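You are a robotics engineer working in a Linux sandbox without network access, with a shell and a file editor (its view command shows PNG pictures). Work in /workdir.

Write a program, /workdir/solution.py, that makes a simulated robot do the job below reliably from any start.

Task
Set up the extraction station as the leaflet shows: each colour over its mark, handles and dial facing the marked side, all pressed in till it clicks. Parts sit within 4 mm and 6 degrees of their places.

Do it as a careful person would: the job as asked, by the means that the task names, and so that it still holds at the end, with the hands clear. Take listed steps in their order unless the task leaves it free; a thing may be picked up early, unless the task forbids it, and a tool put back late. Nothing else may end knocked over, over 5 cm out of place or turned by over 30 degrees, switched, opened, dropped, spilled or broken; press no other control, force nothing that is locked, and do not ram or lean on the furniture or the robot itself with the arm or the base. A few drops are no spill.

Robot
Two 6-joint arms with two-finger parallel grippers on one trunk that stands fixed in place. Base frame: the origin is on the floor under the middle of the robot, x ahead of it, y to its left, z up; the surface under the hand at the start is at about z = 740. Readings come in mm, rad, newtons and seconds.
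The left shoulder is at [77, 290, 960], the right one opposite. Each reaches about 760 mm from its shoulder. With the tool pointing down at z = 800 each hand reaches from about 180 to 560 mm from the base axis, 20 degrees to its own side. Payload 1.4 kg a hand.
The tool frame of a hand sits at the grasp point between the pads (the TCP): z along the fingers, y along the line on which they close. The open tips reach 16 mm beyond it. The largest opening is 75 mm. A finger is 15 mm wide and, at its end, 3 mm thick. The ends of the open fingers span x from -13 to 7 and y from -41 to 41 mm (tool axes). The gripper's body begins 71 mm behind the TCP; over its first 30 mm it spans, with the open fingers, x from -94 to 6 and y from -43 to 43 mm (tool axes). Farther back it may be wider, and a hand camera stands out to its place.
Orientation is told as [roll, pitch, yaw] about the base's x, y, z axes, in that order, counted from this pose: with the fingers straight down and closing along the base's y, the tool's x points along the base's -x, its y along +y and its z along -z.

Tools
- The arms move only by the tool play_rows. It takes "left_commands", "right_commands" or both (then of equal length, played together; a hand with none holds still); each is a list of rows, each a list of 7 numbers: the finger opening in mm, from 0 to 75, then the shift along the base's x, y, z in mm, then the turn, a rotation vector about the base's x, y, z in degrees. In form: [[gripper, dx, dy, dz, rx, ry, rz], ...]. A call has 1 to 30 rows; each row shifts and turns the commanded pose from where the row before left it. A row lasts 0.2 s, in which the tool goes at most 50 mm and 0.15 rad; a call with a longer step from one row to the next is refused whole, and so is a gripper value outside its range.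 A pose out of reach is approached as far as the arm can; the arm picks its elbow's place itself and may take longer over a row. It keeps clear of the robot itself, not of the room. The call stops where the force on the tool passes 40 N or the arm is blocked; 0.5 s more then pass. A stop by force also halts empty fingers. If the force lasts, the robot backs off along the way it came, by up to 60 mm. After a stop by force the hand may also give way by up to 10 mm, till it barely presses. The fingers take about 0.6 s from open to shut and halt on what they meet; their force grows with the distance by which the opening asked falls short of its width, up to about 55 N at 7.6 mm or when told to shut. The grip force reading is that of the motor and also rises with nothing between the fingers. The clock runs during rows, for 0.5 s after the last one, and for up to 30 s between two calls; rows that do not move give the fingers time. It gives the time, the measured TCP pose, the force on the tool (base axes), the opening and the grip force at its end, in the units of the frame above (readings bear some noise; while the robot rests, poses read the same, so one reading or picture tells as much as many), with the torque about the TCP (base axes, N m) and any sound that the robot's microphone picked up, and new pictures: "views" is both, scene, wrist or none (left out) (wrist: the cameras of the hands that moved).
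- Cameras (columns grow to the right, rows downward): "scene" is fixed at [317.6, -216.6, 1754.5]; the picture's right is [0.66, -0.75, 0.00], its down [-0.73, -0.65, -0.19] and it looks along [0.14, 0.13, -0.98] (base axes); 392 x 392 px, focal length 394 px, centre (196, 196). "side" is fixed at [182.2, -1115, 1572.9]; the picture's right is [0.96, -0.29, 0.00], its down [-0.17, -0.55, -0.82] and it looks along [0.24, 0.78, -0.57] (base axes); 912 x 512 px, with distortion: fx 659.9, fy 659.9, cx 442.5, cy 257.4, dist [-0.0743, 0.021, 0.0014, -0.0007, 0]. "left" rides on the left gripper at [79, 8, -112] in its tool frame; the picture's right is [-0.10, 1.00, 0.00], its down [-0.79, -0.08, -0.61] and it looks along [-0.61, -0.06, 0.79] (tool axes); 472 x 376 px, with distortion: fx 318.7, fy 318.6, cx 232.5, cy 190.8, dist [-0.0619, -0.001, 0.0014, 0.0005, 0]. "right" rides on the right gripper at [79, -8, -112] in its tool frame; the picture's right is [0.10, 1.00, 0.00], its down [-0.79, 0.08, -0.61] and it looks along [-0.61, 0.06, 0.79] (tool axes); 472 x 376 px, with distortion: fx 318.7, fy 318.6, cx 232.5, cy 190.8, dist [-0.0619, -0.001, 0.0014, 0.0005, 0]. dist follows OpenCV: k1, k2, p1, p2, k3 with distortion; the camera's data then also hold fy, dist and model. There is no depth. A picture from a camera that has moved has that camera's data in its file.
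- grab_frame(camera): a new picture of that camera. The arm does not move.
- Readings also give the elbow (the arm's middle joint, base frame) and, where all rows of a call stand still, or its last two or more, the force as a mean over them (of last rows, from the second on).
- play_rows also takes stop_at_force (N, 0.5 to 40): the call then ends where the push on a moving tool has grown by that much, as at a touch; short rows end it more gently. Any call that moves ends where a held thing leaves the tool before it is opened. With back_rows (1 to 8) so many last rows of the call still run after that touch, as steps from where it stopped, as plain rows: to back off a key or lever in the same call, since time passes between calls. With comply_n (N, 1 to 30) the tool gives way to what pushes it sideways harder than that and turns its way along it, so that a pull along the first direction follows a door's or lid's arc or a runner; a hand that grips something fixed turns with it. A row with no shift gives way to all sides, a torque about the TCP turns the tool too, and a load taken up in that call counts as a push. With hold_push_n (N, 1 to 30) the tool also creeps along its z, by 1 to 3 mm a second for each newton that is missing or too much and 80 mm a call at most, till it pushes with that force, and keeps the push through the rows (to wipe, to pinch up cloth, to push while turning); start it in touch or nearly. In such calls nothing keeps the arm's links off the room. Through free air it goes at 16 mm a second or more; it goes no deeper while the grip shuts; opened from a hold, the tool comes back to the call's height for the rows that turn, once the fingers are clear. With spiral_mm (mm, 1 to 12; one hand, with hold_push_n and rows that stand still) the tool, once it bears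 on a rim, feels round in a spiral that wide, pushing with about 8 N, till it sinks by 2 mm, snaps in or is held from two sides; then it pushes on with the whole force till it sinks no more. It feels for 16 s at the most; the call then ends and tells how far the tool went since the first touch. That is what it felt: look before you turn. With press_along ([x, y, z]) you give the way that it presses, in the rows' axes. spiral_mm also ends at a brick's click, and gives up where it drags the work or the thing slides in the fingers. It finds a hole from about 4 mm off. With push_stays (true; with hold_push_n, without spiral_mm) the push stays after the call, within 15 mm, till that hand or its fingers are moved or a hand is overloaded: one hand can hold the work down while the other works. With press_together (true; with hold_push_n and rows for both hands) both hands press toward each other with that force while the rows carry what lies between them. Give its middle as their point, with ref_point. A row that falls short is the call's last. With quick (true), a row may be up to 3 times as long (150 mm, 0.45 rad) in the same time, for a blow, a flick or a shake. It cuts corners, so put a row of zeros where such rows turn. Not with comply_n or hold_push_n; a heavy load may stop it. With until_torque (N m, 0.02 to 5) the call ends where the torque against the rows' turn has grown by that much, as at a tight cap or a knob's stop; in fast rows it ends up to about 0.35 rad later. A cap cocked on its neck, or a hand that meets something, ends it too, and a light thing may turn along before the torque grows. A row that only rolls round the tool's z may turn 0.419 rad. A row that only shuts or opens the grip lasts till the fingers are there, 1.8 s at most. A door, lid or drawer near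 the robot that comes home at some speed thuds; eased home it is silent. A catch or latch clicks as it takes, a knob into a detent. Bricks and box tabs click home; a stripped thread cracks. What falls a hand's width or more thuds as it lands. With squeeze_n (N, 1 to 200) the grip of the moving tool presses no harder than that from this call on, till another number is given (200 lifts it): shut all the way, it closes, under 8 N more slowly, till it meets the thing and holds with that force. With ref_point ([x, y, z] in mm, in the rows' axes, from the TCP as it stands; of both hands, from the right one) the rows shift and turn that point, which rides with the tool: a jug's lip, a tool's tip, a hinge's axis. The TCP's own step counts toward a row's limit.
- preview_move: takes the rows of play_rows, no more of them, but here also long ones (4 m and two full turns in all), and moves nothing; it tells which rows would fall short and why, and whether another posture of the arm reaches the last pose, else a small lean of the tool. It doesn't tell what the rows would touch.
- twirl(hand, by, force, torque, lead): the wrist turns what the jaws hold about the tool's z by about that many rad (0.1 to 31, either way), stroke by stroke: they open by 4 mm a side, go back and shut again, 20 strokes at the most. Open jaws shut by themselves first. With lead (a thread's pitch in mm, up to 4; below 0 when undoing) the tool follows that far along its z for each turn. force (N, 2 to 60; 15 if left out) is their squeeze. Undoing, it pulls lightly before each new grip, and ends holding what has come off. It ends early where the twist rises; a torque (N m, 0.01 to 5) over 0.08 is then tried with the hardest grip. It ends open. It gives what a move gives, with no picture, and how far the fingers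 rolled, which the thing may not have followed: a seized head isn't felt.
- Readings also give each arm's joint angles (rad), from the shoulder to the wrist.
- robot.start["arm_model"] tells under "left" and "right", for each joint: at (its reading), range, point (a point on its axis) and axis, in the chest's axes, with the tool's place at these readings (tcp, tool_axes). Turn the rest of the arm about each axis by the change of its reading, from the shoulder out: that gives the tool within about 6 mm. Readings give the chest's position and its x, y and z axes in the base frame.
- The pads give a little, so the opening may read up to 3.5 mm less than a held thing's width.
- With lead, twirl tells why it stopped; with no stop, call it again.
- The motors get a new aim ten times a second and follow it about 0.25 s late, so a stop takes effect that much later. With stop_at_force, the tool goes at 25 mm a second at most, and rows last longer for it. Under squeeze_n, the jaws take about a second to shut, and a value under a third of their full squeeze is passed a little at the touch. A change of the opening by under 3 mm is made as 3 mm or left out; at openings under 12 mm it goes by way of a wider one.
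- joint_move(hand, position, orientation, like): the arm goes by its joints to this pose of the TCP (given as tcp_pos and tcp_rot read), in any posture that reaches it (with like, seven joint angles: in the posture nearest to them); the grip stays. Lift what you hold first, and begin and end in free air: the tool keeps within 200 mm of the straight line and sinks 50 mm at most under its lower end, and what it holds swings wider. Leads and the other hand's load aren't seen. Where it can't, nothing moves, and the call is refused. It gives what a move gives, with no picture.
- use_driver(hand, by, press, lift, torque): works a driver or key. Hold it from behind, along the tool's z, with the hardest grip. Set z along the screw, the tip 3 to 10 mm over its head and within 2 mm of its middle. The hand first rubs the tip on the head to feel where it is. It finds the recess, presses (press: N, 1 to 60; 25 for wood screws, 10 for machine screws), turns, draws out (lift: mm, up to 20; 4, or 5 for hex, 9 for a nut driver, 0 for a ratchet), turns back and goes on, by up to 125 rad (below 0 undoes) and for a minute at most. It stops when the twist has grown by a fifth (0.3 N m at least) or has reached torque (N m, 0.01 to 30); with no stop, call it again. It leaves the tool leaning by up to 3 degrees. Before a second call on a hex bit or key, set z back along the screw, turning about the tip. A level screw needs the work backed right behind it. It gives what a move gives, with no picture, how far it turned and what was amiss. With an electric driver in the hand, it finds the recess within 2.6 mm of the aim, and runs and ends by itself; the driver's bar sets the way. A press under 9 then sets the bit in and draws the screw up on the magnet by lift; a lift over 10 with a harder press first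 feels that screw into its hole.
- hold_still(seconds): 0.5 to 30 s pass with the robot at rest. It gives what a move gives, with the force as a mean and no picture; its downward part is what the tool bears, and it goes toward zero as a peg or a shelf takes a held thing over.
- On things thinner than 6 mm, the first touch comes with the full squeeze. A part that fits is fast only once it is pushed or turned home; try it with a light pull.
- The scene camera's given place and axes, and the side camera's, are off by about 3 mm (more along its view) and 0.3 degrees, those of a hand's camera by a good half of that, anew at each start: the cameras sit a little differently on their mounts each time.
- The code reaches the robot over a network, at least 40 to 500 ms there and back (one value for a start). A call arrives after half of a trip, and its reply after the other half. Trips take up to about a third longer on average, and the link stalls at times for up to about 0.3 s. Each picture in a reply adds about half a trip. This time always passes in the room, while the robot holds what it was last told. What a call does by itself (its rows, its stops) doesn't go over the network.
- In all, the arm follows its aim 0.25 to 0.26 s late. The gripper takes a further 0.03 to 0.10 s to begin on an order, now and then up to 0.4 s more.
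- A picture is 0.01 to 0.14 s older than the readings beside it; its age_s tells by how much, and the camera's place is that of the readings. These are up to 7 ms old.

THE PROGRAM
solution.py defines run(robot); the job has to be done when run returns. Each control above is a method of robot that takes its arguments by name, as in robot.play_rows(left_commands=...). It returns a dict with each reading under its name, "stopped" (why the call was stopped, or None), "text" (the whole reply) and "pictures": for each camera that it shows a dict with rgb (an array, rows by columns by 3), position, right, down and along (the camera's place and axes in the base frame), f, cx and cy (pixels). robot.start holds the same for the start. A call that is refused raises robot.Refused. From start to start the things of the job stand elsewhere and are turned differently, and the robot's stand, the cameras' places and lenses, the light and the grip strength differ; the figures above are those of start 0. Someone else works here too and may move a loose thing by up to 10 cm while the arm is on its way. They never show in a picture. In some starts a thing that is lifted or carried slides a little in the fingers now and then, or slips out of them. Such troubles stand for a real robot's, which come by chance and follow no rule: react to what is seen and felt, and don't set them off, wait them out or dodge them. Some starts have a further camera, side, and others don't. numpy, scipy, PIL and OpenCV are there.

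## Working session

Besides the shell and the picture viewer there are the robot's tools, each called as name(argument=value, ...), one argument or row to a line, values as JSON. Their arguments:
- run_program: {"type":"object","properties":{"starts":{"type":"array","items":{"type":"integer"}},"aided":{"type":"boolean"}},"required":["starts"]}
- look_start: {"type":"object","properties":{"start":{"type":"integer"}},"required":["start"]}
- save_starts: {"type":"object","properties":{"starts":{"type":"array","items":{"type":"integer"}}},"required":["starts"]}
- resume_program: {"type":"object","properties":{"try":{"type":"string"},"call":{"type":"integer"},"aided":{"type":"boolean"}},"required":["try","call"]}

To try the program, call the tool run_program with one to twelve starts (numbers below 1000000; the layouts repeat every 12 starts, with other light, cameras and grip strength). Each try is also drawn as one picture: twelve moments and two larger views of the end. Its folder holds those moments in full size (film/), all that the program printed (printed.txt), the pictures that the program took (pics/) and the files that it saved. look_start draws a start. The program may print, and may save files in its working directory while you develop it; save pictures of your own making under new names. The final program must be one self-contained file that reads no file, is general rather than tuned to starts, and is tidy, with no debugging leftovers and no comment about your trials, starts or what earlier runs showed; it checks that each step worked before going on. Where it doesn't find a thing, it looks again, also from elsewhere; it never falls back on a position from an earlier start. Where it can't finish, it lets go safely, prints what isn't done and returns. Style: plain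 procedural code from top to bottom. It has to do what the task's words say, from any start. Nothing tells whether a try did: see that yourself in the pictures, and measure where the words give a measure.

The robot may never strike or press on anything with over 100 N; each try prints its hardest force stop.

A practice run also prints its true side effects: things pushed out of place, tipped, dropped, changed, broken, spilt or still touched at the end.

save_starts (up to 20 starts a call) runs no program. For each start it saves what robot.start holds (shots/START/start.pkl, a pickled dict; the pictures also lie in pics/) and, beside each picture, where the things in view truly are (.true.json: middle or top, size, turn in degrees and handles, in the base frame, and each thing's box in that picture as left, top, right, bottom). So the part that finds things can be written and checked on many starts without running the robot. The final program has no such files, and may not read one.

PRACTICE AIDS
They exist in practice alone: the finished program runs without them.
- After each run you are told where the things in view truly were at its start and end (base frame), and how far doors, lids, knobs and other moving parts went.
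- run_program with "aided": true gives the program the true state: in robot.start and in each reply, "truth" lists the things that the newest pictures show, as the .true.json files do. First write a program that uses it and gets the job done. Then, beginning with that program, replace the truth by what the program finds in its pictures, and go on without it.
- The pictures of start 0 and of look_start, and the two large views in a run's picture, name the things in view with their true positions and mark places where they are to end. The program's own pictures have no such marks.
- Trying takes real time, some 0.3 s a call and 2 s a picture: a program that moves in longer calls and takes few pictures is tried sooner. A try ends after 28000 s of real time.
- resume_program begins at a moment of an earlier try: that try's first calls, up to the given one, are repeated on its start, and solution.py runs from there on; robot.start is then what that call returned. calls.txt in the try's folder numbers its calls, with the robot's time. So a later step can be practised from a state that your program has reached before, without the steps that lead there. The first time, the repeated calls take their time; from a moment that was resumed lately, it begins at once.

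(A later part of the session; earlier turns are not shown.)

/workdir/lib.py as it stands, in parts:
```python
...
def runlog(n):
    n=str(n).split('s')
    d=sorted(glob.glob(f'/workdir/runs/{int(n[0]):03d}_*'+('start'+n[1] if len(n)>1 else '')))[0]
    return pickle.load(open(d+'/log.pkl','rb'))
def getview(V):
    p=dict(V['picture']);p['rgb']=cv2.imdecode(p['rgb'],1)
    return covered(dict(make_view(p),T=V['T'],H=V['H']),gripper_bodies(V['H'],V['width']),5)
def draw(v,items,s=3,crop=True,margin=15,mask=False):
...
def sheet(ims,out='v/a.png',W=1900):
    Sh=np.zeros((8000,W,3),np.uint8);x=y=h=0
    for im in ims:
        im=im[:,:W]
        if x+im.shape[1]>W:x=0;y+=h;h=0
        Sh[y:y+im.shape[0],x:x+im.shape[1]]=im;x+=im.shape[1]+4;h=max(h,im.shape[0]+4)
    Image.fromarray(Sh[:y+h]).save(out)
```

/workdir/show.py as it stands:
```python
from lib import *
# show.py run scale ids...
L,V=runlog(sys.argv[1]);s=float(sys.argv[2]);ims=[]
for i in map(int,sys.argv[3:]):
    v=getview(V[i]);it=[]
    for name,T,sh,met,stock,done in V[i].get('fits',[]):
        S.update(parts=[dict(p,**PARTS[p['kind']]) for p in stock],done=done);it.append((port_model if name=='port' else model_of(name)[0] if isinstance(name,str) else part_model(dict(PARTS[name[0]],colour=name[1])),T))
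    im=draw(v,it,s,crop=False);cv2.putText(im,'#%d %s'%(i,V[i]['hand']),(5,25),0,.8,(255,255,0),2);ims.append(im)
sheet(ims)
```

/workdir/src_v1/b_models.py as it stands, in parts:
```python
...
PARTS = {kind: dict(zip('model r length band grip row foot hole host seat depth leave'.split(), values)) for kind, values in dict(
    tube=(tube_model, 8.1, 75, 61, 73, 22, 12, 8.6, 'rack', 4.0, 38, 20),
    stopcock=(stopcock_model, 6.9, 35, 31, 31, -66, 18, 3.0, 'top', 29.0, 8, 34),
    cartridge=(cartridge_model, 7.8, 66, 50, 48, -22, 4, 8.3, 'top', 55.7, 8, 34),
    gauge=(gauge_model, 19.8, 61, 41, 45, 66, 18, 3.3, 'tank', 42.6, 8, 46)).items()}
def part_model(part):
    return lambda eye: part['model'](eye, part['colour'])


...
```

```bash
cd /workdir; grep -v "see #\|settle\|follow\|hover off\|push\|held" runs/019_start5/printed.txt | cut -c1-260 | head -150
```

```text
[3 4s] tube [(np.float32(1.0), (1, 0, 2)), (np.float32(2.0), (2, 0, 1))]
[3 4s] stopcock [(np.float32(1.0794239), (0, 2, 1)), (np.float32(3.0), (1, 2, 0))]
[3 4s] cartridge [(np.float32(1.1342413), (2, 0, 1)), (np.float32(3.0), (2, 1, 0))]
[5 11s]   no tank in #4
[6 14s] approach tank pitch 20.00 off [ 95.9 162.2 -97.5  -0.1  -7.5 -26.4]
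[7 17s] approach tank pitch 10.00 off [ 5.9 -5.3  2.4 -0.4  0.5  0.1]
[8 20s]   at grasp [ 1.1 -0.1  0.7]
[9 22s] grip tank 6.00 [([509.0, -53.0, 786.0], -119.0, 0)]
[9 22s] tank goal [405. -90.] lift 105
[15 36s] set down tank [([389.0, -101.0, 786.0], -161.0, 0)]
[18 44s] approach rack pitch 0.00 off [-4.  -1.5  1.   1.2 -1.  -0.5]
[19 46s]   at grasp [1.1 0.  1.8]
[20 48s] grip rack 58.90 [([385.0, -264.0, 780.0], -64.0, 0)]
[23 56s] rel [ -3.1   9.4 113.5] [ 0.2  0.3 -1.5] [([402.0, -105.0, 895.0], -163.0, 0)] [([389.0, -101.0, 786.0], -161.0, 0)]
[24 59s] rel [-0.8 -0.2 99.6] [-0.5  0.4 -0.3] [([397.0, -97.0, 881.0], -161.0, 1)] [([389.0, -101.0, 786.0], -161.0, 0)]
[25 62s] entry [ 0.3  0.9  1.1  0.1 -0.1  0.1] [([398.0, -98.0, 858.0], -161.0, 0)]
[27 66s] down [-1.  -0.1 -2.1 -0.5  0.2  0.2]
[27 66s] rel [0.1 1.1 5.3] [ 1.5 -0.1 -0.1] [([397.0, -98.0, 786.0], -161.0, 0)] [([389.0, -101.0, 786.0], -161.0, 0)]
[31 74s] rel [ 0.2 -0.6  5.6] [ 0.2 -0.1 -0.2] [([397.0, -98.0, 786.0], -161.0, 0)] [([389.0, -101.0, 786.0], -161.0, 0)]
[31 74s] ===== rack calls so far 46
[32 78s] approach stand pitch 20.00 off [ 2.9  0.3  2.2  0.8 -1.1  0.1]
[33 80s]   at grasp [1.3 1.2 0.8]
[34 82s] grip blue tube 14.50 [([477.0, 182.0, 790.0], -88.0, 0)]
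[40 98s]   down [-1.  -0.9  0.7  0.1 -0.3  0.2] [([351.0, -114.0, 788.0], -161.0, 0)]
[45 105s]   sits blue tube [ 0.1 -0.2  0.1 -0.2 -0.1  0. ] 0.65 [([351.0, -114.0, 787.0], -161.0, 0)] [([397.0, -98.0, 786.0], -161.0, 0)]
[45 105s] ===== blue_tube calls so far 67
[46 110s] approach stand pitch 20.00 off [-5.2 -3.6 -0.7  1.2 -1.3 -0.1]
[47 111s] approach stand pitch 20.00 off [-1.4 -3.4  2.1 -0.3 -0.4 -0.7]
[48 114s]   at grasp [ 1.1  1.3 -1.1]
[49 115s] grip yellow tube 14.50 [([480.0, 92.0, 790.0], -89.0, 1)]
[54 130s]   down [-0.8 -0.4  1.3  0.1 -0.2 -0.1] [([396.0, -98.0, 788.0], -161.0, 0)]
[59 137s]   sits yellow tube [ 0.1 -0.7 -0.  -0.2 -0.2 -0. ] 0.65 [([396.0, -99.0, 787.0], -161.0, 0)] [([396.0, -98.0, 786.0], -161.0, 0)]
[59 137s] ===== yellow_tube calls so far 88
[60 141s] approach stand pitch 25.00 off [ 2.   1.7  0.   0.8 -1.2 -0. ]
[61 144s]   at grasp [ 1.4 -0.6  0.1]
[62 145s] grip red tube 14.50 [([478.0, 139.0, 790.0], -88.0, 0)]
[67 160s]   down [-0.7 -0.6  1.4 -0.1 -0.2  0.1] [([441.0, -83.0, 789.0], -161.0, 0)]
[72 167s]   sits red tube [ 0.1 -0.8 -0.4 -0.3 -0.1 -0. ] 0.73 [([441.0, -83.0, 787.0], -161.0, 0)] [([395.0, -99.0, 786.0], -161.0, 0)]
[72 167s] ===== red_tube calls so far 107
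[73 169s]    ! None ['left hand out of reach, approached as far as the arm can: row 4 (row 4: joint 3 at its end (1 is at the shoulder); short by 26.0 mm and 0.035 rad)']
Trouble with the top: the left hand fell short.
[76 172s]    ! None ["left hand out of reach, approached as far as the arm can: row 2 (row 2: the arm can't take that pose from this posture; short by 9.0 mm and 0.017 rad)"]
Trouble in backing off: the left hand fell short.
[80 180s] approach top pitch 25.00 off [ -0.6 -15.4   0.9  -1.   -1.6   2.4]
[81 182s] approach top pitch 25.00 off [ 1.7 -1.4  7.8  0.4 -1.4 -0.2]
[82 185s]   at grasp [ 0.3 -0.7 -1. ]
[83 188s] drawn [([486.0, -335.0, 758.0], -113.0, 0)] [ 2.   0.5  0.4  0.4 -0.7 -0. ]
[85 195s] approach top pitch 0.00 off [ 2.  -1.2  3.6  1.7 -0.9 -0.4]
[86 198s]   at grasp [0.8 0.3 1.4]
[87 199s] grip top 25.80 [([485.0, -335.0, 759.0], -113.0, 0)]
[90 206s] rel [ -5.7   5.3 112.3] [-0.4  0.9 -0.9] [([403.0, -101.0, 871.0], -162.0, 1)] [([389.0, -101.0, 786.0], -161.0, 0)]
[91 209s] rel [  0.5   2.5 102.4] [0.6 0.1 0. ] [([396.0, -100.0, 861.0], -161.0, 0)] [([389.0, -101.0, 786.0], -161.0, 0)]
[92 212s] entry [-0.4  0.5  1.  -0.1 -0.2  0.1] [([396.0, -98.0, 839.0], -161.0, 0)]
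[95 218s] down [ 0.6  1.  -0.5  0.1 -0.2  0.5]
[95 218s] rel [-0.2  0.5 79.9] [-0.1 -0.2  0.5] [([397.0, -98.0, 839.0], -160.0, 0)] [([389.0, -101.0, 786.0], -161.0, 0)]
[99 225s] rel [-0.2  0.5 79.8] [-0.  -0.2  0.5] [([397.0, -98.0, 838.0], -160.0, 0)] [([389.0, -101.0, 786.0], -161.0, 0)]
[99 225s] ===== top calls so far 145
[100 230s] approach stand pitch 15.00 off [-1.6  1.3 -2.   0.8 -0.1  0. ]
[101 232s]   at grasp [ 0.9 -0.4  0.9]
[102 234s] grip blue stopcock 12.90 [([386.0, 136.0, 775.0], -88.0, 0)]
[107 247s]   down [ 0.1 -0.8  2.2 -0.4 -0.2  0.2] [([350.0, -110.0, 870.0], -158.0, 0)]
[111 252s]    ! None ['heard: snap']
[114 258s]   sits blue stopcock [ 0.3 -0.9 -1.7  0.4  0.2  2.9] 0.89 [([349.0, -109.0, 867.0], -158.0, 0)] [([397.0, -98.0, 838.0], -161.0, 0)]
[114 258s] ===== blue_stopcock calls so far 166
[115 262s] approach stand pitch 20.00 off [ 0.   1.3 -1.1  1.8 -1.1 -0.5]
[116 265s]   at grasp [0.5 0.2 0. ]
[117 266s] grip yellow stopcock 12.90 [([384.0, 181.0, 776.0], -93.0, 1)]
[122 280s]   down [-0.  -1.2  0.6 -0.1 -0.   0. ] [([395.0, -93.0, 869.0], -162.0, 0)]
[126 285s]    ! None ['heard: snap']
[129 291s]   sits yellow stopcock [ 0.2 -0.5 -0.8  0.3  0.1 -0.2] 0.92 [([395.0, -93.0, 867.0], -161.0, 0)] [([396.0, -98.0, 838.0], -161.0, 0)]
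[129 291s] ===== yellow_stopcock calls so far 187
[130 296s] approach stand pitch 25.00 off [-6.2 -1.4  1.   0.8 -1.1 -0.9]
[131 297s] approach stand pitch 25.00 off [-1.3 -1.1  1.3 -0.1  0.  -0.8]
[132 300s]   at grasp [ 0.2  2.  -0.2]
[133 302s] grip red stopcock 12.90 [([386.0, 92.0, 776.0], -90.0, 2)]
[138 315s]   down [-0.2 -1.4  0.3  0.2  0.   0.1] [([440.0, -78.0, 868.0], -159.0, 1)]
[142 320s]    ! None ['heard: snap']
[145 326s]   sits red stopcock [ 0.3 -0.5 -0.9  0.4  0.1  1.7] 0.93 [([440.0, -78.0, 867.0], -159.0, 0)] [([396.0, -98.0, 838.0], -161.0, 0)]
[145 326s] ===== red_stopcock calls so far 210
[146 331s] approach stand pitch 25.00 off [ 4.4  5.4 -1.9  1.4 -0.8  1. ]
[147 332s] approach stand pitch 25.00 off [ 2.2  0.1  1.5 -0.1 -0.5  0. ]
[148 335s]   at grasp [1.4 2.  0.1]
[149 336s] grip blue cartridge 13.80 [([433.0, 182.0, 777.0], -89.0, 0)]
[154 350s]   down [-0.3 -0.2  7.  -0.2 -0.3  0.1] [([351.0, -114.0, 916.0], -161.0, 1)]
[158 355s]    ! None ['heard: snap']
[161 361s]   sits blue cartridge [ 0.   0.5  0.1  0.4 -0.1 -0. ] 0.79 [([351.0, -114.0, 909.0], -160.0, 0)] [([396.0, -98.0, 838.0], -161.0, 0)]
[161 361s] ===== blue_cartridge calls so far 233
[162 366s] approach stand pitch 25.00 off [-2.5 -0.4 -0.8  1.8 -1.4 -0. ]
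[163 368s]   at grasp [ 1.5  2.  -0.9]
[164 370s] grip yellow cartridge 13.80 [([434.0, 138.0, 777.0], -89.0, 0)]
[169 383s]   down [ 0.5 -0.3  6.9 -0.2  0.   0.2] [([397.0, -99.0, 916.0], -160.0, 0)]
[173 389s]    ! None ['heard: snap']
[176 395s]   sits yellow cartridge [-0.   0.3  0.1  0.3  0.1 -0. ] 0.82 [([397.0, -99.0, 909.0], -160.0, 0)] [([396.0, -99.0, 838.0], -161.0, 0)]
[176 395s] ===== yellow_cartridge calls so far 254
[177 400s] approach stand pitch 30.00 off [-3.  -3.   0.4  0.8 -0.8 -0.4]
[178 402s]   at grasp [ 1.6  0.3 -0.6]
[179 404s] grip red cartridge 13.80 [([434.0, 95.0, 777.0], -91.0, 0)]
[184 417s]   down [ 0.1 -1.1  6.5 -0.3 -0.6 -0. ] [([442.0, -84.0, 916.0], -163.0, 0)]
[188 423s]    ! None ['heard: snap']
[191 430s]   sits red cartridge [-0.1  0.3 -0.2  0.6  0.3 -0. ] 0.91 [([442.0, -84.0, 909.0], -163.0, 0)] [([397.0, -99.0, 838.0], -161.0, 0)]
[191 430s] ===== red_cartridge calls so far 275
[192 434s] approach stand pitch 15.00 off [-2.4 -1.2 -9.1  1.8 -0.9 -0.7]
[193 436s] approach stand pitch 15.00 off [ 0.3 -2.6  3.  -0.4 -0.4 -0.3]
[194 438s]   at grasp [-0.9  2.1 -3.3]
[195 440s] grip gauge 38.60 [([521.0, 139.0, 789.0], -89.0, 2)]
[200 454s]   down [ 0.7 -1.7  7.6 -0.5  0.  -0.2] [([291.0, -138.0, 821.0], -161.0, 1)]
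[207 465s]   down [ 1.3 -1.9  7.3 -0.4 -0.  -0.1] [([292.0, -139.0, 822.0], -161.0, 1)]
[214 477s]   down [ 2.1 -2.1  7.  -0.5  0.1  0. ] [([292.0, -136.0, 821.0], -161.0, 1)]
[223 493s]   no tank in #95
Trouble with the gauge: the tank has been moved.
[226 503s]   no stand in #97
[228 511s]   no stand in #99
Trouble in backing off: the stand has been moved.
[233 526s]   no tank in #104
Trouble with the gauge: the tank has been moved.
[236 536s]   no stand in #106
[238 544s]   no stand in #108
Trouble in backing off: the stand has been moved.
[242 557s]   no tank in #112
Trouble with the gauge: the tank has been moved.
[245 567s]   no stand in #114
[247 575s]   no stand in #116
Trouble in backing off: the stand has been moved.
[252 591s]   no tank in #121
Trouble with the gauge: the tank has been moved.
[255 601s]   no stand in #123
[257 609s]   no stand in #125
Trouble in backing off: the stand has been moved.
left to do ['gauge']
[259 617s]   sits blue tube [0. 0. 0. 0. 0. 0.] 0.00 [([350.0, -114.0, 787.0], -160.0, 0)] [([395.0, -99.0, 786.0], -161.0, 0)]
[259 617s]   sits red tube [0. 0. 0. 0. 0. 0.] 0.00 [([441.0, -83.0, 787.0], -161.0, 0)] [([395.0, -99.0, 786.0], -161.0, 0)]
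[259 617s]   sits yellow tube [0. 0. 0. 0. 0. 0.] 0.00 [([395.0, -99.0, 787.0], -161.0, 0)] [([395.0, -99.0, 786.0], -161.0, 0)]
[259 617s]   sits yellow stopcock [0. 0. 0. 0. 0. 0.] 0.00 [([395.0, -95.0, 867.0], -162.0, 0)] [([397.0, -99.0, 838.0], -161.0, 0)]
[259 617s]   sits blue stopcock [0. 0. 0. 0. 0. 0.] 0.00 [([350.0, -110.0, 867.0], -158.0, 0)] [([397.0, -99.0, 838.0], -161.0, 0)]
[259 617s]   sits red stopcock [0. 0. 0. 0. 0. 0.] 0.00 [([441.0, -79.0, 867.0], -159.0, 0)] [([397.0, -99.0, 838.0], -161.0, 0)]
[259 617s]   sits blue cartridge [0. 0. 0. 0. 0. 0.] 0.00 [([351.0, -114.0, 909.0], -161.0, 0)] [([397.0, -99.0, 838.0], -161.0, 0)]
[259 617s]   sits yellow cartridge [0. 0. 0. 0. 0. 0.] 0.00 [([397.0, -99.0, 909.0], -160.0, 0)] [([397.0, -99.0, 838.0], -161.0, 0)]
[259 617s]   sits red cartridge [0. 0. 0. 0. 0. 0.] 0.00 [([442.0, -84.0, 909.0], -163.0, 0)] [([397.0, -99.0, 838.0], -161.0, 0)]
[259 617s]   sits gauge [0. 0. 0. 0. 0. 0.] 0.00 [([352.0, 101.0, 952.0], -165.0, 18)] [([389.0, -101.0, 786.0], -161.0, 0)]
```

```bash
cd /workdir; awk '/===== red_cartridge/{f=1} f' runs/019_start5/printed.txt | cut -c1-210 | head -112
```

```text
[191 430s] ===== red_cartridge calls so far 275
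[192 434s]   see #84 stand [460.6 135.5 738.9] rpy [  1.9   1.5 -86.4] 0.80 72
[192 434s] approach stand pitch 15.00 off [-2.4 -1.2 -9.1  1.8 -0.9 -0.7]
[193 436s]   see #85 stand [457.1 130.3 742.1] rpy [  0.2  -0.1 -87. ] 0.80 84
[193 436s] approach stand pitch 15.00 off [ 0.3 -2.6  3.  -0.4 -0.4 -0.3]
[194 438s]   at grasp [-0.9  2.1 -3.3]
[195 440s] grip gauge 38.60 [([521.0, 139.0, 789.0], -89.0, 2)]
[195 440s]   see #86 stand [456.  129.9 741.7] rpy [ -0.6  -0.  -86.9] 0.67 76
[195 440s]   see #86 ('gauge', 3) [521.5 133.3 759.2] rpy [ -0.6   2.2 -87.5] 0.90 39
[195 440s]   held [ 0.1  1.1  4.4  1.3 -2.4  0.6] middle 0.24 -1.74
[197 445s]   see #87 ('gauge', 3) [264.7 -84.8 882.7] rpy [   0.    -0.3 -159.7] 0.83 36
[197 445s]    follow [-0.1 -0.3  0.2 -0.1  0.1  0.3] 38.60 [([271.0, -72.0, 907.0], -162.0, 3)]
[197 445s]   see #87 tank [ 383.4 -112.4  741. ] rpy [   0.7   -3.2 -159.3] 0.79 352
[197 445s]   see #87 port [ 383.4 -112.4  741. ] rpy [   0.7   -3.2 -159.3] 0.00 0
[198 449s]   see #88 ('gauge', 3) [ 286.9 -147.6  829.4] rpy [   0.2    0.2 -159.2] 0.86 37
[198 449s]    follow [-0.  -0.   0.1  0.1  0.  -0. ] 38.60 [([293.0, -135.0, 854.0], -161.0, 0)]
[198 449s]   see #88 tank [ 389.4 -109.7  746.1] rpy [   0.3   -0.1 -159.6] 0.75 136
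[198 449s]   see #88 port [ 389.6 -109.6  746. ] rpy [   0.3   -0.1 -159.6] 0.97 29
[198 449s]   hover off [ -3.3  -0.8 -25.7  -0.2   0.3  -0.4]
[199 451s] settle left [-1.   0.6  0.4] [ 0.   0.1 -0.2] sag [ -1.1 -15.   15.  -13.1   0.6  -5.2]
[199 451s]   see #89 ('gauge', 3) [ 284.4 -149.   804. ] rpy [   0.1    0.  -159.4] 0.84 37
[199 451s]    follow [ 0. -0.  0.  0. -0. -0.] 38.60 [([292.0, -136.0, 828.0], -161.0, 0)]
[199 451s]   see #89 tank [ 388.8 -108.7  747.5] rpy [  -0.1    0.3 -159.1] 0.62 75
[199 451s]   see #89 port [ 388.7 -108.7  747.5] rpy [  -0.1    0.3 -159.1] 1.00 12
[199 451s]   hover off [-1.8 -0.3  1.3  0.2 -0.2  0.3]
[200 454s]   down [ 0.7 -1.7  7.6 -0.5  0.  -0.2] [([291.0, -138.0, 821.0], -161.0, 1)]
[201 455s]   push 5 [-0.1 -1.3  6.9 -0.4  0.1 -0.1] [([291.0, -138.0, 821.0], -161.0, 1)] [([389.0, -101.0, 786.0], -161.0, 0)] [3.3, -2.7, 8.4]
[202 456s]   push 10 [-0.5 -1.   5.3  0.   0.2 -0.1] [([291.0, -138.0, 821.0], -161.0, 0)] [([389.0, -101.0, 786.0], -161.0, 0)] [-2.0, 6.0, 12.7]
[203 457s]   push 13 [-0.9 -1.2  4.8  0.2  0.2 -0.1] [([291.0, -138.0, 821.0], -161.0, 0)] [([389.0, -101.0, 786.0], -161.0, 0)] [1.5, -1.8, 17.4]
[204 458s]   push 16 [-0.7 -1.1  3.7  0.6  0.3 -0.1] [([291.0, -138.0, 821.0], -161.0, 0)] [([389.0, -101.0, 786.0], -161.0, 0)] [-3.1, 6.1, 18.5]
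[206 462s]   see #90 ('gauge', 3) [ 282.3 -148.1  807.7] rpy [  -0.5    0.1 -158.9] 0.83 36
[206 462s]    follow [-0.  -0.1  0.  -0.1  0.   0.1] 38.60 [([289.0, -135.0, 831.0], -161.0, 0)]
[206 462s]   see #90 tank [ 388.6 -109.1  747.2] rpy [   0.1   -0.1 -159.3] 0.63 81
[206 462s]   see #90 port [ 388.6 -109.1  747.2] rpy [   0.1   -0.1 -159.3] 1.00 12
[206 462s]   hover off [ 0.6 -0.2 -2.8 -0.6 -0.1 -0.4]
[207 465s]   down [ 1.3 -1.9  7.3 -0.4 -0.  -0.1] [([292.0, -139.0, 822.0], -161.0, 1)]
[208 467s]   push 5 [ 0.6 -1.9  6.3 -0.3 -0.  -0.2] [([292.0, -139.0, 821.0], -161.0, 1)] [([389.0, -101.0, 786.0], -161.0, 0)] [2.2, -2.8, 10.2]
[209 468s]   push 10 [ 0.2 -1.8  5.2 -0.1 -0.  -0.2] [([292.0, -139.0, 821.0], -161.0, 1)] [([389.0, -101.0, 786.0], -161.0, 0)] [0.4, 0.8, 12.8]
[210 469s]   push 13 [ 0.2 -1.7  4.2  0.3  0.3 -0.1] [([292.0, -139.0, 821.0], -161.0, 0)] [([389.0, -101.0, 786.0], -161.0, 0)] [-2.2, 6.4, 15.4]
[211 470s]   push 16 [ 0.1 -1.7  3.5  0.7  0.4 -0.2] [([292.0, -140.0, 821.0], -161.0, 0)] [([389.0, -101.0, 786.0], -161.0, 0)] [-2.6, 4.2, 18.3]
[213 474s]   see #91 ('gauge', 3) [ 283.5 -149.5  808.3] rpy [  -0.5   -0.1 -159.3] 0.84 37
[213 474s]    follow [ 0.  -0.1  0.  -0.2 -0.  -0. ] 38.60 [([291.0, -137.0, 831.0], -161.0, 0)]
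[213 474s]   see #91 tank [ 388.6 -108.9  747.6] rpy [  -0.    -0.  -159.3] 0.61 78
[213 474s]   see #91 port [ 388.6 -108.9  747.6] rpy [  -0.     0.  -159.3] 1.00 13
[213 474s]   hover off [-0.9  0.8 -2.9 -0.5 -0.2 -0. ]
[214 477s]   down [ 2.1 -2.1  7.  -0.5  0.1  0. ] [([292.0, -136.0, 821.0], -161.0, 1)]
[215 479s]   push 5 [ 1.8 -1.8  6.1 -0.3  0.   0. ] [([292.0, -136.0, 821.0], -161.0, 1)] [([389.0, -101.0, 786.0], -161.0, 0)] [3.5, -4.2, 9.7]
[216 480s]   push 10 [ 1.2 -1.6  4.8 -0.1 -0.   0. ] [([292.0, -136.0, 821.0], -161.0, 1)] [([389.0, -101.0, 786.0], -161.0, 0)] [-0.2, 2.9, 12.7]
[217 481s]   push 13 [ 0.8 -1.6  4.   0.3  0.3 -0. ] [([292.0, -137.0, 821.0], -161.0, 0)] [([389.0, -101.0, 786.0], -161.0, 0)] [-1.7, 5.1, 15.6]
[218 482s]   push 16 [ 0.9 -1.6  3.4  0.4  0.4 -0. ] [([292.0, -137.0, 821.0], -161.0, 0)] [([389.0, -101.0, 786.0], -161.0, 0)] [-1.9, 2.7, 18.8]
[220 486s]   see #92 ('gauge', 3) [ 281.8 -143.6  805.8] rpy [  -1.1   -0.2 -159.2] 0.84 37
[220 486s]    follow [ 0.  -0.   0.  -0.1 -0.   0. ] 38.60 [([289.0, -131.0, 829.0], -161.0, 1)]
[220 486s]   see #92 tank [ 389.1 -108.1  748. ] rpy [  -0.1    0.2 -159. ] 0.63 78
[220 486s]   see #92 port [ 389.  -108.1  748. ] rpy [  -0.1    0.2 -159. ] 1.00 12
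[220 486s]   hover off [ 0.7 -4.  -0.2 -0.9 -0.7  0.2]
[221 488s] settle left [-3.   1.3 -1. ] [0.2 0.  0.2] sag [  1.2 -15.   15.  -15.    2.1  -1.6]
[221 488s]   see #93 ('gauge', 3) [ 286.4 -150.1  806.4] rpy [   0.1   -0.1 -159.1] 0.85 37
[221 488s]    follow [-0.   0.  -0.  -0.   0.   0.1] 38.60 [([293.0, -137.0, 830.0], -161.0, 0)]
[221 488s]   see #93 tank [ 388.2 -108.9  746.4] rpy [  -0.    -0.2 -159.2] 0.65 83
[221 488s]   see #93 port [ 388.1 -108.9  746.4] rpy [  -0.    -0.2 -159.2] 1.00 16
[221 488s]   hover off [-3.5  1.2 -1.9  0.1  0.2 -0.1]
[222 491s] settle left [-2.1  1.1  1. ] [ 0.2 -0.2  0.1] sag [  3.4 -15.   15.  -15.    5.7   0.8]
[222 491s]   see #94 ('gauge', 3) [ 284.6 -150.1  803.5] rpy [   0.1   -0.3 -159.3] 0.84 36
[222 491s]    follow [ 0.  0.  0.  0. -0. -0.] 38.60 [([292.0, -137.0, 827.0], -161.0, 0)]
[222 491s]   see #94 tank [ 388.4 -109.   746.7] rpy [  -0.     0.  -159.2] 0.61 74
[222 491s]   see #94 port [ 388.3 -109.   746.7] rpy [  -0.     0.  -159.2] 1.00 12
[222 491s]   hover off [-2.2  0.8  0.9  0.2 -0.3  0.2]
[223 493s] settle left [-0.9  2.2 -0.2] [ 0.   0.1 -0.2] sag [  2.9 -15.   15.  -15.    4.2  -0.7]
[223 493s]   see #95 ('gauge', 3) [ 283.6 -151.2  804.1] rpy [   0.1    0.1 -159. ] 0.84 36
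[223 493s]    follow [-0. -0.  0. -0.  0.  0.] 38.60 [([291.0, -138.0, 828.0], -161.0, 0)]
[223 493s]   no tank in #95
[224 500s]   see #96 ('gauge', 3) [333.5 124.1 911.4] rpy [  -8.2    2.5 -100.4] 0.89 38
[224 500s]    follow [-0.   0.1 -0.   0.1  0.   0.1] 38.60 [([337.0, 127.0, 941.0], -103.0, 9)]
[224 500s]   see #96 tank [411.9 -95.6 737.1] rpy [  -1.1    1.9 -159.1] 0.81 316
[224 500s]   see #96 port [411.9 -95.6 737.1] rpy [  -1.1    1.9 -159.1] 0.00 0
[224 500s]   hover off [ -40.  -263.7 -110.7   -6.6   -7.   -58.6]
Trouble with the gauge: the tank has been moved.
[226 503s]   see #97 ('gauge', 3) [525.3 132.3 883.5] rpy [  0.5  -0.1 -86.8] 0.86 37
[226 503s]    follow [-0.   0.1  0.   0.1  0.   0.1] 38.60 [([523.0, 136.0, 912.0], -89.0, 0)]
[226 503s]   no stand in #97
[227 507s]   see #98 ('gauge', 3) [331.8 121.7 912.9] rpy [  -8.4    2.  -100.3] 0.91 39
[227 507s]    follow [ 0.  -0.1 -0.  -0.1 -0.  -0. ] 38.60 [([337.0, 128.0, 942.0], -102.0, 9)]
[227 507s]   see #98 stand [455.5 133.  740.6] rpy [ -0.   -0.4 -87.1] 0.90 80
[228 511s]   see #99 ('gauge', 3) [523.  137.3 796.7] rpy [  0.3   0.2 -86.7] 0.74 32
[228 511s]    follow [-0.  -0.   0.  -0.   0.   0.1] 38.60 [([521.0, 140.0, 825.0], -89.0, 0)]
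[228 511s]   no stand in #99
[229 516s]   see #100 ('gauge', 3) [329.8 122.4 910.6] rpy [  -8.7    2.1 -100.3] 0.89 39
[229 516s]    follow [ 0.   0.   0.   0.  -0.  -0.1] 38.60 [([335.0, 128.0, 940.0], -102.0, 9)]
[229 516s]   see #100 stand [455.4 134.9 741.2] rpy [ -0.   -0.3 -87. ] 0.91 82
[229 516s]   hover off [ 184.2   21.  -135.8   -3.    -8.5   13. ]
Trouble in backing off: the stand has been moved.
[230 519s]   see #101 ('gauge', 3) [277.3 -78.2 882.5] rpy [   0.6    0.2 -159.4] 0.86 37
[230 519s]    follow [ 0.1 -0.1 -0.  -0.1 -0.  -0.1] 38.60 [([283.0, -66.0, 908.0], -161.0, 2)]
[230 519s]   see #101 tank [ 388.2 -109.5  743.4] rpy [   0.1   -1.6 -159.3] 0.77 357
[230 519s]   see #101 port [ 388.2 -109.5  743.4] rpy [   0.1   -1.6 -159.3] 0.00 0
[231 522s]   see #102 ('gauge', 3) [ 288.9 -150.8  828.2] rpy [   0.8    0.3 -159.2] 0.86 37
[231 522s]    follow [-0.   0.   0.   0.   0.   0.1] 38.60 [([295.0, -138.0, 852.0], -161.0, 1)]
[231 522s]   see #102 tank [ 389.4 -109.5  746.2] rpy [   0.4   -0.2 -159.5] 0.70 132
[231 522s]   see #102 port [ 389.6 -109.6  746. ] rpy [   0.4   -0.2 -159.5] 0.92 35
[231 522s]   hover off [ -4.8   2.5 -24.    0.2   0.6  -0.3]
[232 524s] settle left [-1.9  1.3 -1.4] [ 0.4  0.  -0.2] sag [  4.3 -15.   15.  -14.7   5.2  -1.4]
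[232 524s]   see #103 ('gauge', 3) [ 285.4 -149.   804.4] rpy [   0.2   -0.2 -159.3] 0.86 37
[232 524s]    follow [-0. -0.  0. -0.  0.  0.] 38.60 [([293.0, -136.0, 830.0], -161.0, 1)]
[232 524s]   see #103 tank [ 388.3 -108.3  746.5] rpy [  -0.2    0.1 -159.1] 0.64 77
[232 524s]   see #103 port [ 388.2 -108.3  746.5] rpy [  -0.2    0.1 -159.1] 1.00 12
[232 524s]   hover off [-3.1  0.5 -1.7  0.6 -0.   0.2]
[233 526s] settle left [-0.6  2.2 -0.6] [0.1 0.5 0. ] sag [  2.7 -15.   15.  -14.8   1.8  -1.6]
[233 526s]   see #104 ('gauge', 3) [ 283.5 -151.2  804.8] rpy [   0.2    0.3 -159.2] 0.86 37
[233 526s]    follow [-0. -0.  0. -0. -0. -0.] 38.60 [([290.0, -138.0, 829.0], -161.0, 1)]
[233 526s]   no tank in #104
[234 532s]   see #105 ('gauge', 3) [333.3 122.9 911.3] rpy [  -8.1    2.2 -100.3] 0.91 40
[234 532s]    follow [-0.   0.1 -0.   0.   0.   0.1] 38.60 [([337.0, 126.0, 942.0], -103.0, 9)]
```

```bash
cd /workdir; OMP_NUM_THREADS=1 python3 show.py 19 2 87 88 89 95; grep "settle left" runs/019_start5/printed.txt | head -30 | cut -c1-140
```

```text
[38 92s] settle left [ 1.  -0.8  4.6] [-0.2 -0.5 -0. ] sag [ 0.5 -3.2 -2.8  1.8  2.5 -0.9]
[39 94s] settle left [ 0.5  0.6 -0. ] [-0.2  0.  -0.1] sag [-0.7 -5.   0.6 -1.   0.9 -2.1]
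[53 126s] settle left [-0.2  1.  -2.3] [-0.   0.2 -0. ] sag [-1.5 -5.7  6.4 -4.8 -0.8 -2.9]
[66 156s] settle left [ 0.2 -1.2  1.3] [ 0.  -0.3  0.1] sag [-0.2 -5.2  3.  -3.6  1.8 -1.5]
[106 244s] settle left [ 0.3 -0.6  1.2] [-0.3  0.2  0.1] sag [-1.  -3.9 -1.6 -1.3 -0.7 -0.8]
[121 277s] settle left [-0.4  0.8  1.2] [ 0.  -0.1 -0.2] sag [-1.  -7.2  2.2 -2.1 -0.6 -2.6]
[137 312s] settle left [-0.7  0.3  1.2] [ 0.1 -0.1 -0.1] sag [-0.3 -9.4  3.8 -1.4  0.9 -3.2]
[153 347s] settle left [0.3 0.6 0.5] [-0.1 -0.1  0.1] sag [ -0.9 -12.1   7.8  -4.2   0.7  -3.3]
[168 380s] settle left [-0.5  1.4 -2.7] [0.1 0.2 0.1] sag [ -1.8 -14.8  15.   -9.2  -0.3  -2.7]
[183 414s] settle left [ 0.2  0.4 -1.2] [ 0.1 -0.2 -0.1] sag [ -1.6 -15.   15.  -13.1   1.2  -4.4]
[199 451s] settle left [-1.   0.6  0.4] [ 0.   0.1 -0.2] sag [ -1.1 -15.   15.  -13.1   0.6  -5.2]
[221 488s] settle left [-3.   1.3 -1. ] [0.2 0.  0.2] sag [  1.2 -15.   15.  -15.    2.1  -1.6]
[222 491s] settle left [-2.1  1.1  1. ] [ 0.2 -0.2  0.1] sag [  3.4 -15.   15.  -15.    5.7   0.8]
[223 493s] settle left [-0.9  2.2 -0.2] [ 0.   0.1 -0.2] sag [  2.9 -15.   15.  -15.    4.2  -0.7]
[232 524s] settle left [-1.9  1.3 -1.4] [ 0.4  0.  -0.2] sag [  4.3 -15.   15.  -14.7   5.2  -1.4]
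[233 526s] settle left [-0.6  2.2 -0.6] [0.1 0.5 0. ] sag [  2.7 -15.   15.  -14.8   1.8  -1.6]
[242 557s] settle left [-1.2  1.7 -1.3] [0.3 0.1 0.2] sag [  3.2 -15.   15.  -15.    3.1   0.7]
[251 588s] settle left [-1.5  1.7 -1.9] [ 0.4  0.1 -0. ] sag [  4.2 -15.   15.  -14.8   4.3   1. ]
[252 591s] settle left [-1.2  2.1 -2.5] [0.1 0.1 0.1] sag [  4.1 -15.   15.  -15.    4.2   2. ]
```

View /workdir/v/a.png

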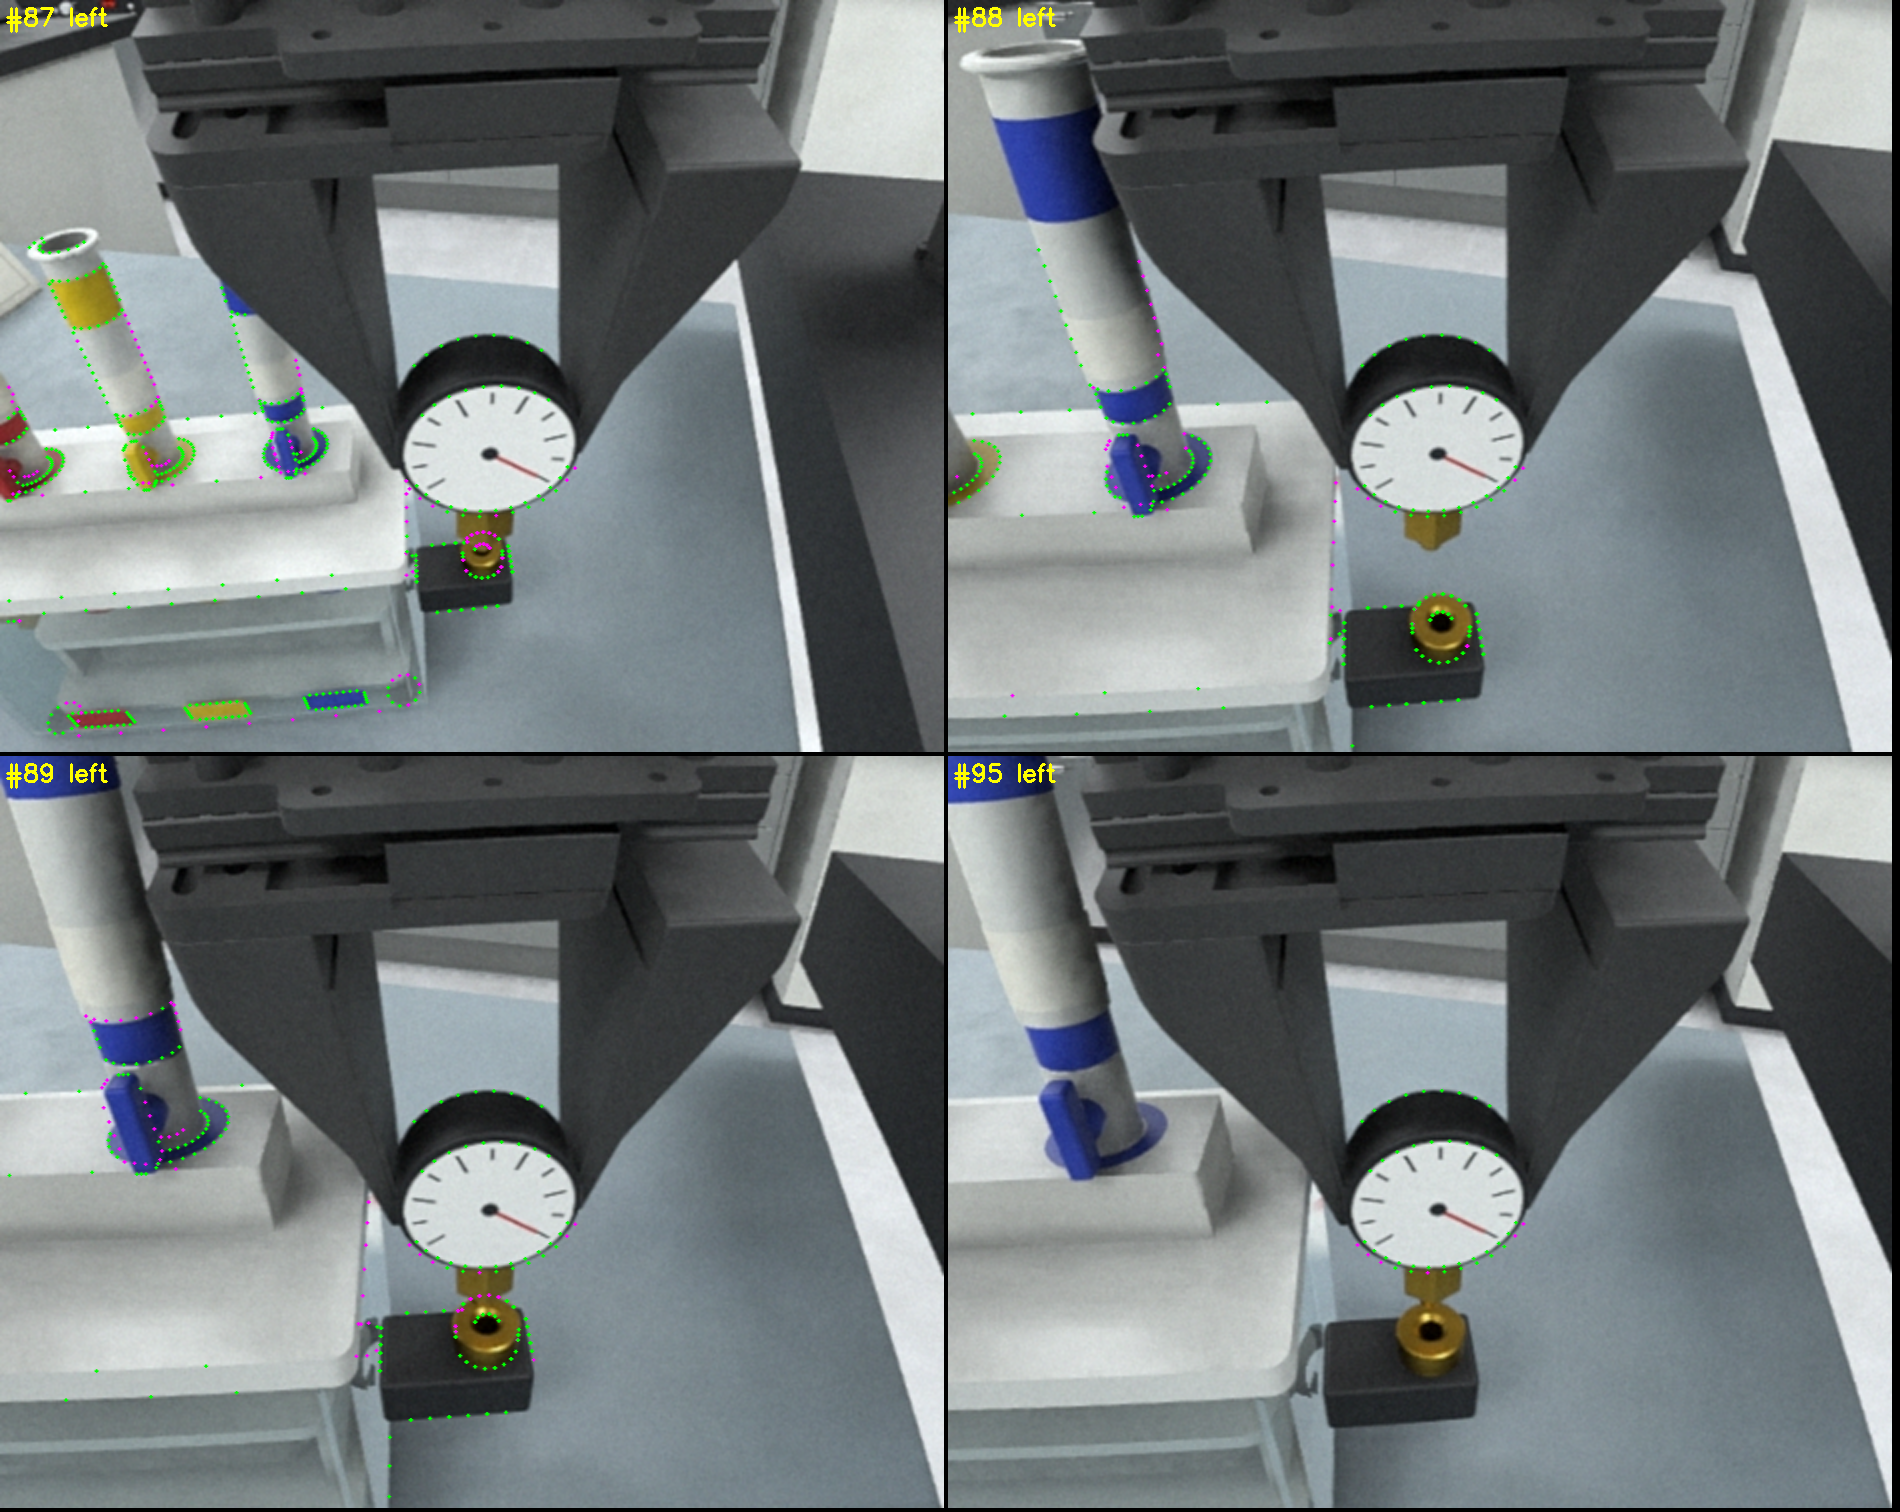

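```bash
cd /workdir; awk '/===== top/{f=1} /===== yellow_stopcock/{f=0} f' runs/019_start5/printed.txt | cut -c1-170 | grep -v push; OMP_NUM_THREADS=1 python3 - <<'E'
import os; os.chdir('/workdir')
from lib import *
L,V=runlog(19);ims=[]
for i in (47,50,51):
    v=V[i];view=getview(v)
    it=[(part_model(dict(PARTS[f[0][0]],colour=f[0][1])),f[1]) for f in v['fits'] if not isinstance(f[0],str)]
    ims.append(draw(view,it,7,margin=14))
sheet(ims)
E
```

```text
[99 225s] ===== top calls so far 145
[100 230s]   see #46 stand [458.9 135.  741.3] rpy [  0.6   0.7 -85.9] 0.90 352
[100 230s] approach stand pitch 15.00 off [-1.6  1.3 -2.   0.8 -0.1  0. ]
[101 232s]   at grasp [ 0.9 -0.4  0.9]
[102 234s] grip blue stopcock 12.90 [([386.0, 136.0, 775.0], -88.0, 0)]
[102 234s]   see #47 stand [456.5 132.  741.1] rpy [  0.1   0.2 -86.2] 0.82 172
[102 234s]   see #47 ('stopcock', 2) [390.7 128.2 758.7] rpy [  0.2   0.5 -87.5] 0.92 23
[102 234s]   held [-0.7  0.7 -0.5 -0.3 -0.7  1.9] middle -0.71 -1.19
[104 240s]   see #48 ('stopcock', 2) [331.3 -52.1 900.7] rpy [   0.9   -0.2 -159.8] 0.78 20
[104 240s]    follow [ 0.1  0.6  0.1  0.9 -0.3 -0.2] 12.90 [([334.0, -35.0, 915.0], -160.0, 1)]
[104 240s]   see #48 top [ 392.5 -109.2  824. ] rpy [   0.7   -1.4 -158.5] 1.00 199
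[105 242s]   see #49 ('stopcock', 2) [ 348.7 -124.7  874.1] rpy [  -1.3   -0.3 -159. ] 0.77 19
[105 242s]    follow [ 0.2 -0.5 -0.2 -1.  -0.3 -0.7] 12.90 [([351.0, -108.0, 886.0], -159.0, 1)]
[105 242s]   see #49 top [ 392.3 -109.   826.3] rpy [   0.2   -0.1 -158.4] 0.99 234
[105 242s]   hover off [-1.2 -1.6 -3.5 -1.4 -0.8  0.6]
[106 244s] settle left [ 0.3 -0.6  1.2] [-0.3  0.2  0.1] sag [-1.  -3.9 -1.6 -1.3 -0.7 -0.8]
[106 244s]   see #50 ('stopcock', 2) [ 347.4 -125.8  869.4] rpy [   0.5    0.2 -158.3] 0.87 21
[106 244s]    follow [-0.1  0.5 -0.   0.7  0.1  0.2] 12.90 [([350.0, -109.0, 881.0], -158.0, 0)]
[106 244s]   see #50 top [ 391.7 -108.5  826.5] rpy [   0.     0.  -158.4] 0.99 227
[106 244s]   hover off [-0.4 -0.4  1.3  0.4  0.5 -0. ]
[107 247s]   down [ 0.1 -0.8  2.2 -0.4 -0.2  0.2] [([350.0, -110.0, 870.0], -158.0, 0)]
[111 252s]    ! None ['heard: snap']
[114 258s]   see #51 top [ 391.7 -108.4  825.5] rpy [  -0.1   -0.1 -158.8] 0.92 250
[114 258s]   see #51 ('stopcock', 2) [ 347.3 -126.7  852.9] rpy [  -0.5   -0.1 -155.8] 0.89 38
[114 258s]   sits blue stopcock [ 0.3 -0.9 -1.7  0.4  0.2  2.9] 0.89 [([349.0, -109.0, 867.0], -158.0, 0)] [([397.0, -98.0, 838.0], -161.0, 0)]
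[114 258s] ===== blue_stopcock calls so far 166
[115 262s]   see #52 stand [461.8 138.6 741.7] rpy [  1.4   1.6 -86. ] 0.93 327
[115 262s] approach stand pitch 20.00 off [ 0.   1.3 -1.1  1.8 -1.1 -0.5]
[116 265s]   at grasp [0.5 0.2 0. ]
[117 266s] grip yellow stopcock 12.90 [([384.0, 181.0, 776.0], -93.0, 1)]
[117 266s]   see #53 stand [458.3 134.3 741.8] rpy [  0.4  -0.4 -87.4] 0.88 204
[117 266s]   see #53 ('stopcock', 1) [390.3 175.3 759. ] rpy [  0.6  -0.3 -88. ] 0.83 20
[117 266s]   held [ 1.1  0.1 -0.6 -0.6  0.2  2.1] middle 1.13 -1.69
[119 272s]   see #54 ('stopcock', 1) [367.1 -44.6 901.1] rpy [   0.9    0.3 -160. ] 0.85 21
[119 272s]    follow [ 0.1  0.7 -0.3  0.7  0.2 -0.9] 12.70 [([369.0, -28.0, 915.0], -164.0, 2)]
[119 272s]   see #54 top [ 392.7 -110.4  825.8] rpy [   1.1   -1.5 -158.9] 0.90 192
[120 275s]   see #55 ('stopcock', 1) [ 394.4 -108.5  879.2] rpy [  -0.     0.1 -159.3] 0.92 25
[120 275s]    follow [ 0.   0.3 -0.2  0.1  0.2 -0.5] 12.70 [([396.0, -91.0, 892.0], -163.0, 0)]
[120 275s]   see #55 top [ 392.5 -109.5  826.4] rpy [  -0.1   -0.  -158.8] 0.92 238
[120 275s]   hover off [-2.  -0.8 -8.3  0.   0.2  0.5]
[121 277s] settle left [-0.4  0.8  1.2] [ 0.  -0.1 -0.2] sag [-1.  -7.2  2.2 -2.1 -0.6 -2.6]
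[121 277s]   see #56 ('stopcock', 1) [ 392.6 -109.7  869.1] rpy [  -0.7   -0.1 -159.3] 0.88 22
[121 277s]    follow [ 0.1 -0.4  0.  -0.6  0.1 -0.7] 12.70 [([395.0, -93.0, 882.0], -162.0, 0)]
[121 277s]   see #56 top [ 392.6 -109.6  826.4] rpy [  -0.     0.  -158.7] 0.92 218
[121 277s]   hover off [-0.2  0.6  1.2 -0.5 -0.2  0.5]
[122 280s]   down [-0.  -1.2  0.6 -0.1 -0.   0. ] [([395.0, -93.0, 869.0], -162.0, 0)]
[126 285s]    ! None ['heard: snap']
[129 291s]   see #57 top [ 391.9 -109.2  825.3] rpy [   0.    -0.2 -159. ] 0.91 249
[129 291s]   see #57 ('stopcock', 1) [ 392.2 -109.7  853.5] rpy [  -0.2   -0.2 -159.1] 0.92 39
[129 291s]   sits yellow stopcock [ 0.2 -0.5 -0.8  0.3  0.1 -0.2] 0.92 [([395.0, -93.0, 867.0], -161.0, 0)] [([396.0, -98.0, 838.0], -161.0, 0)]
```

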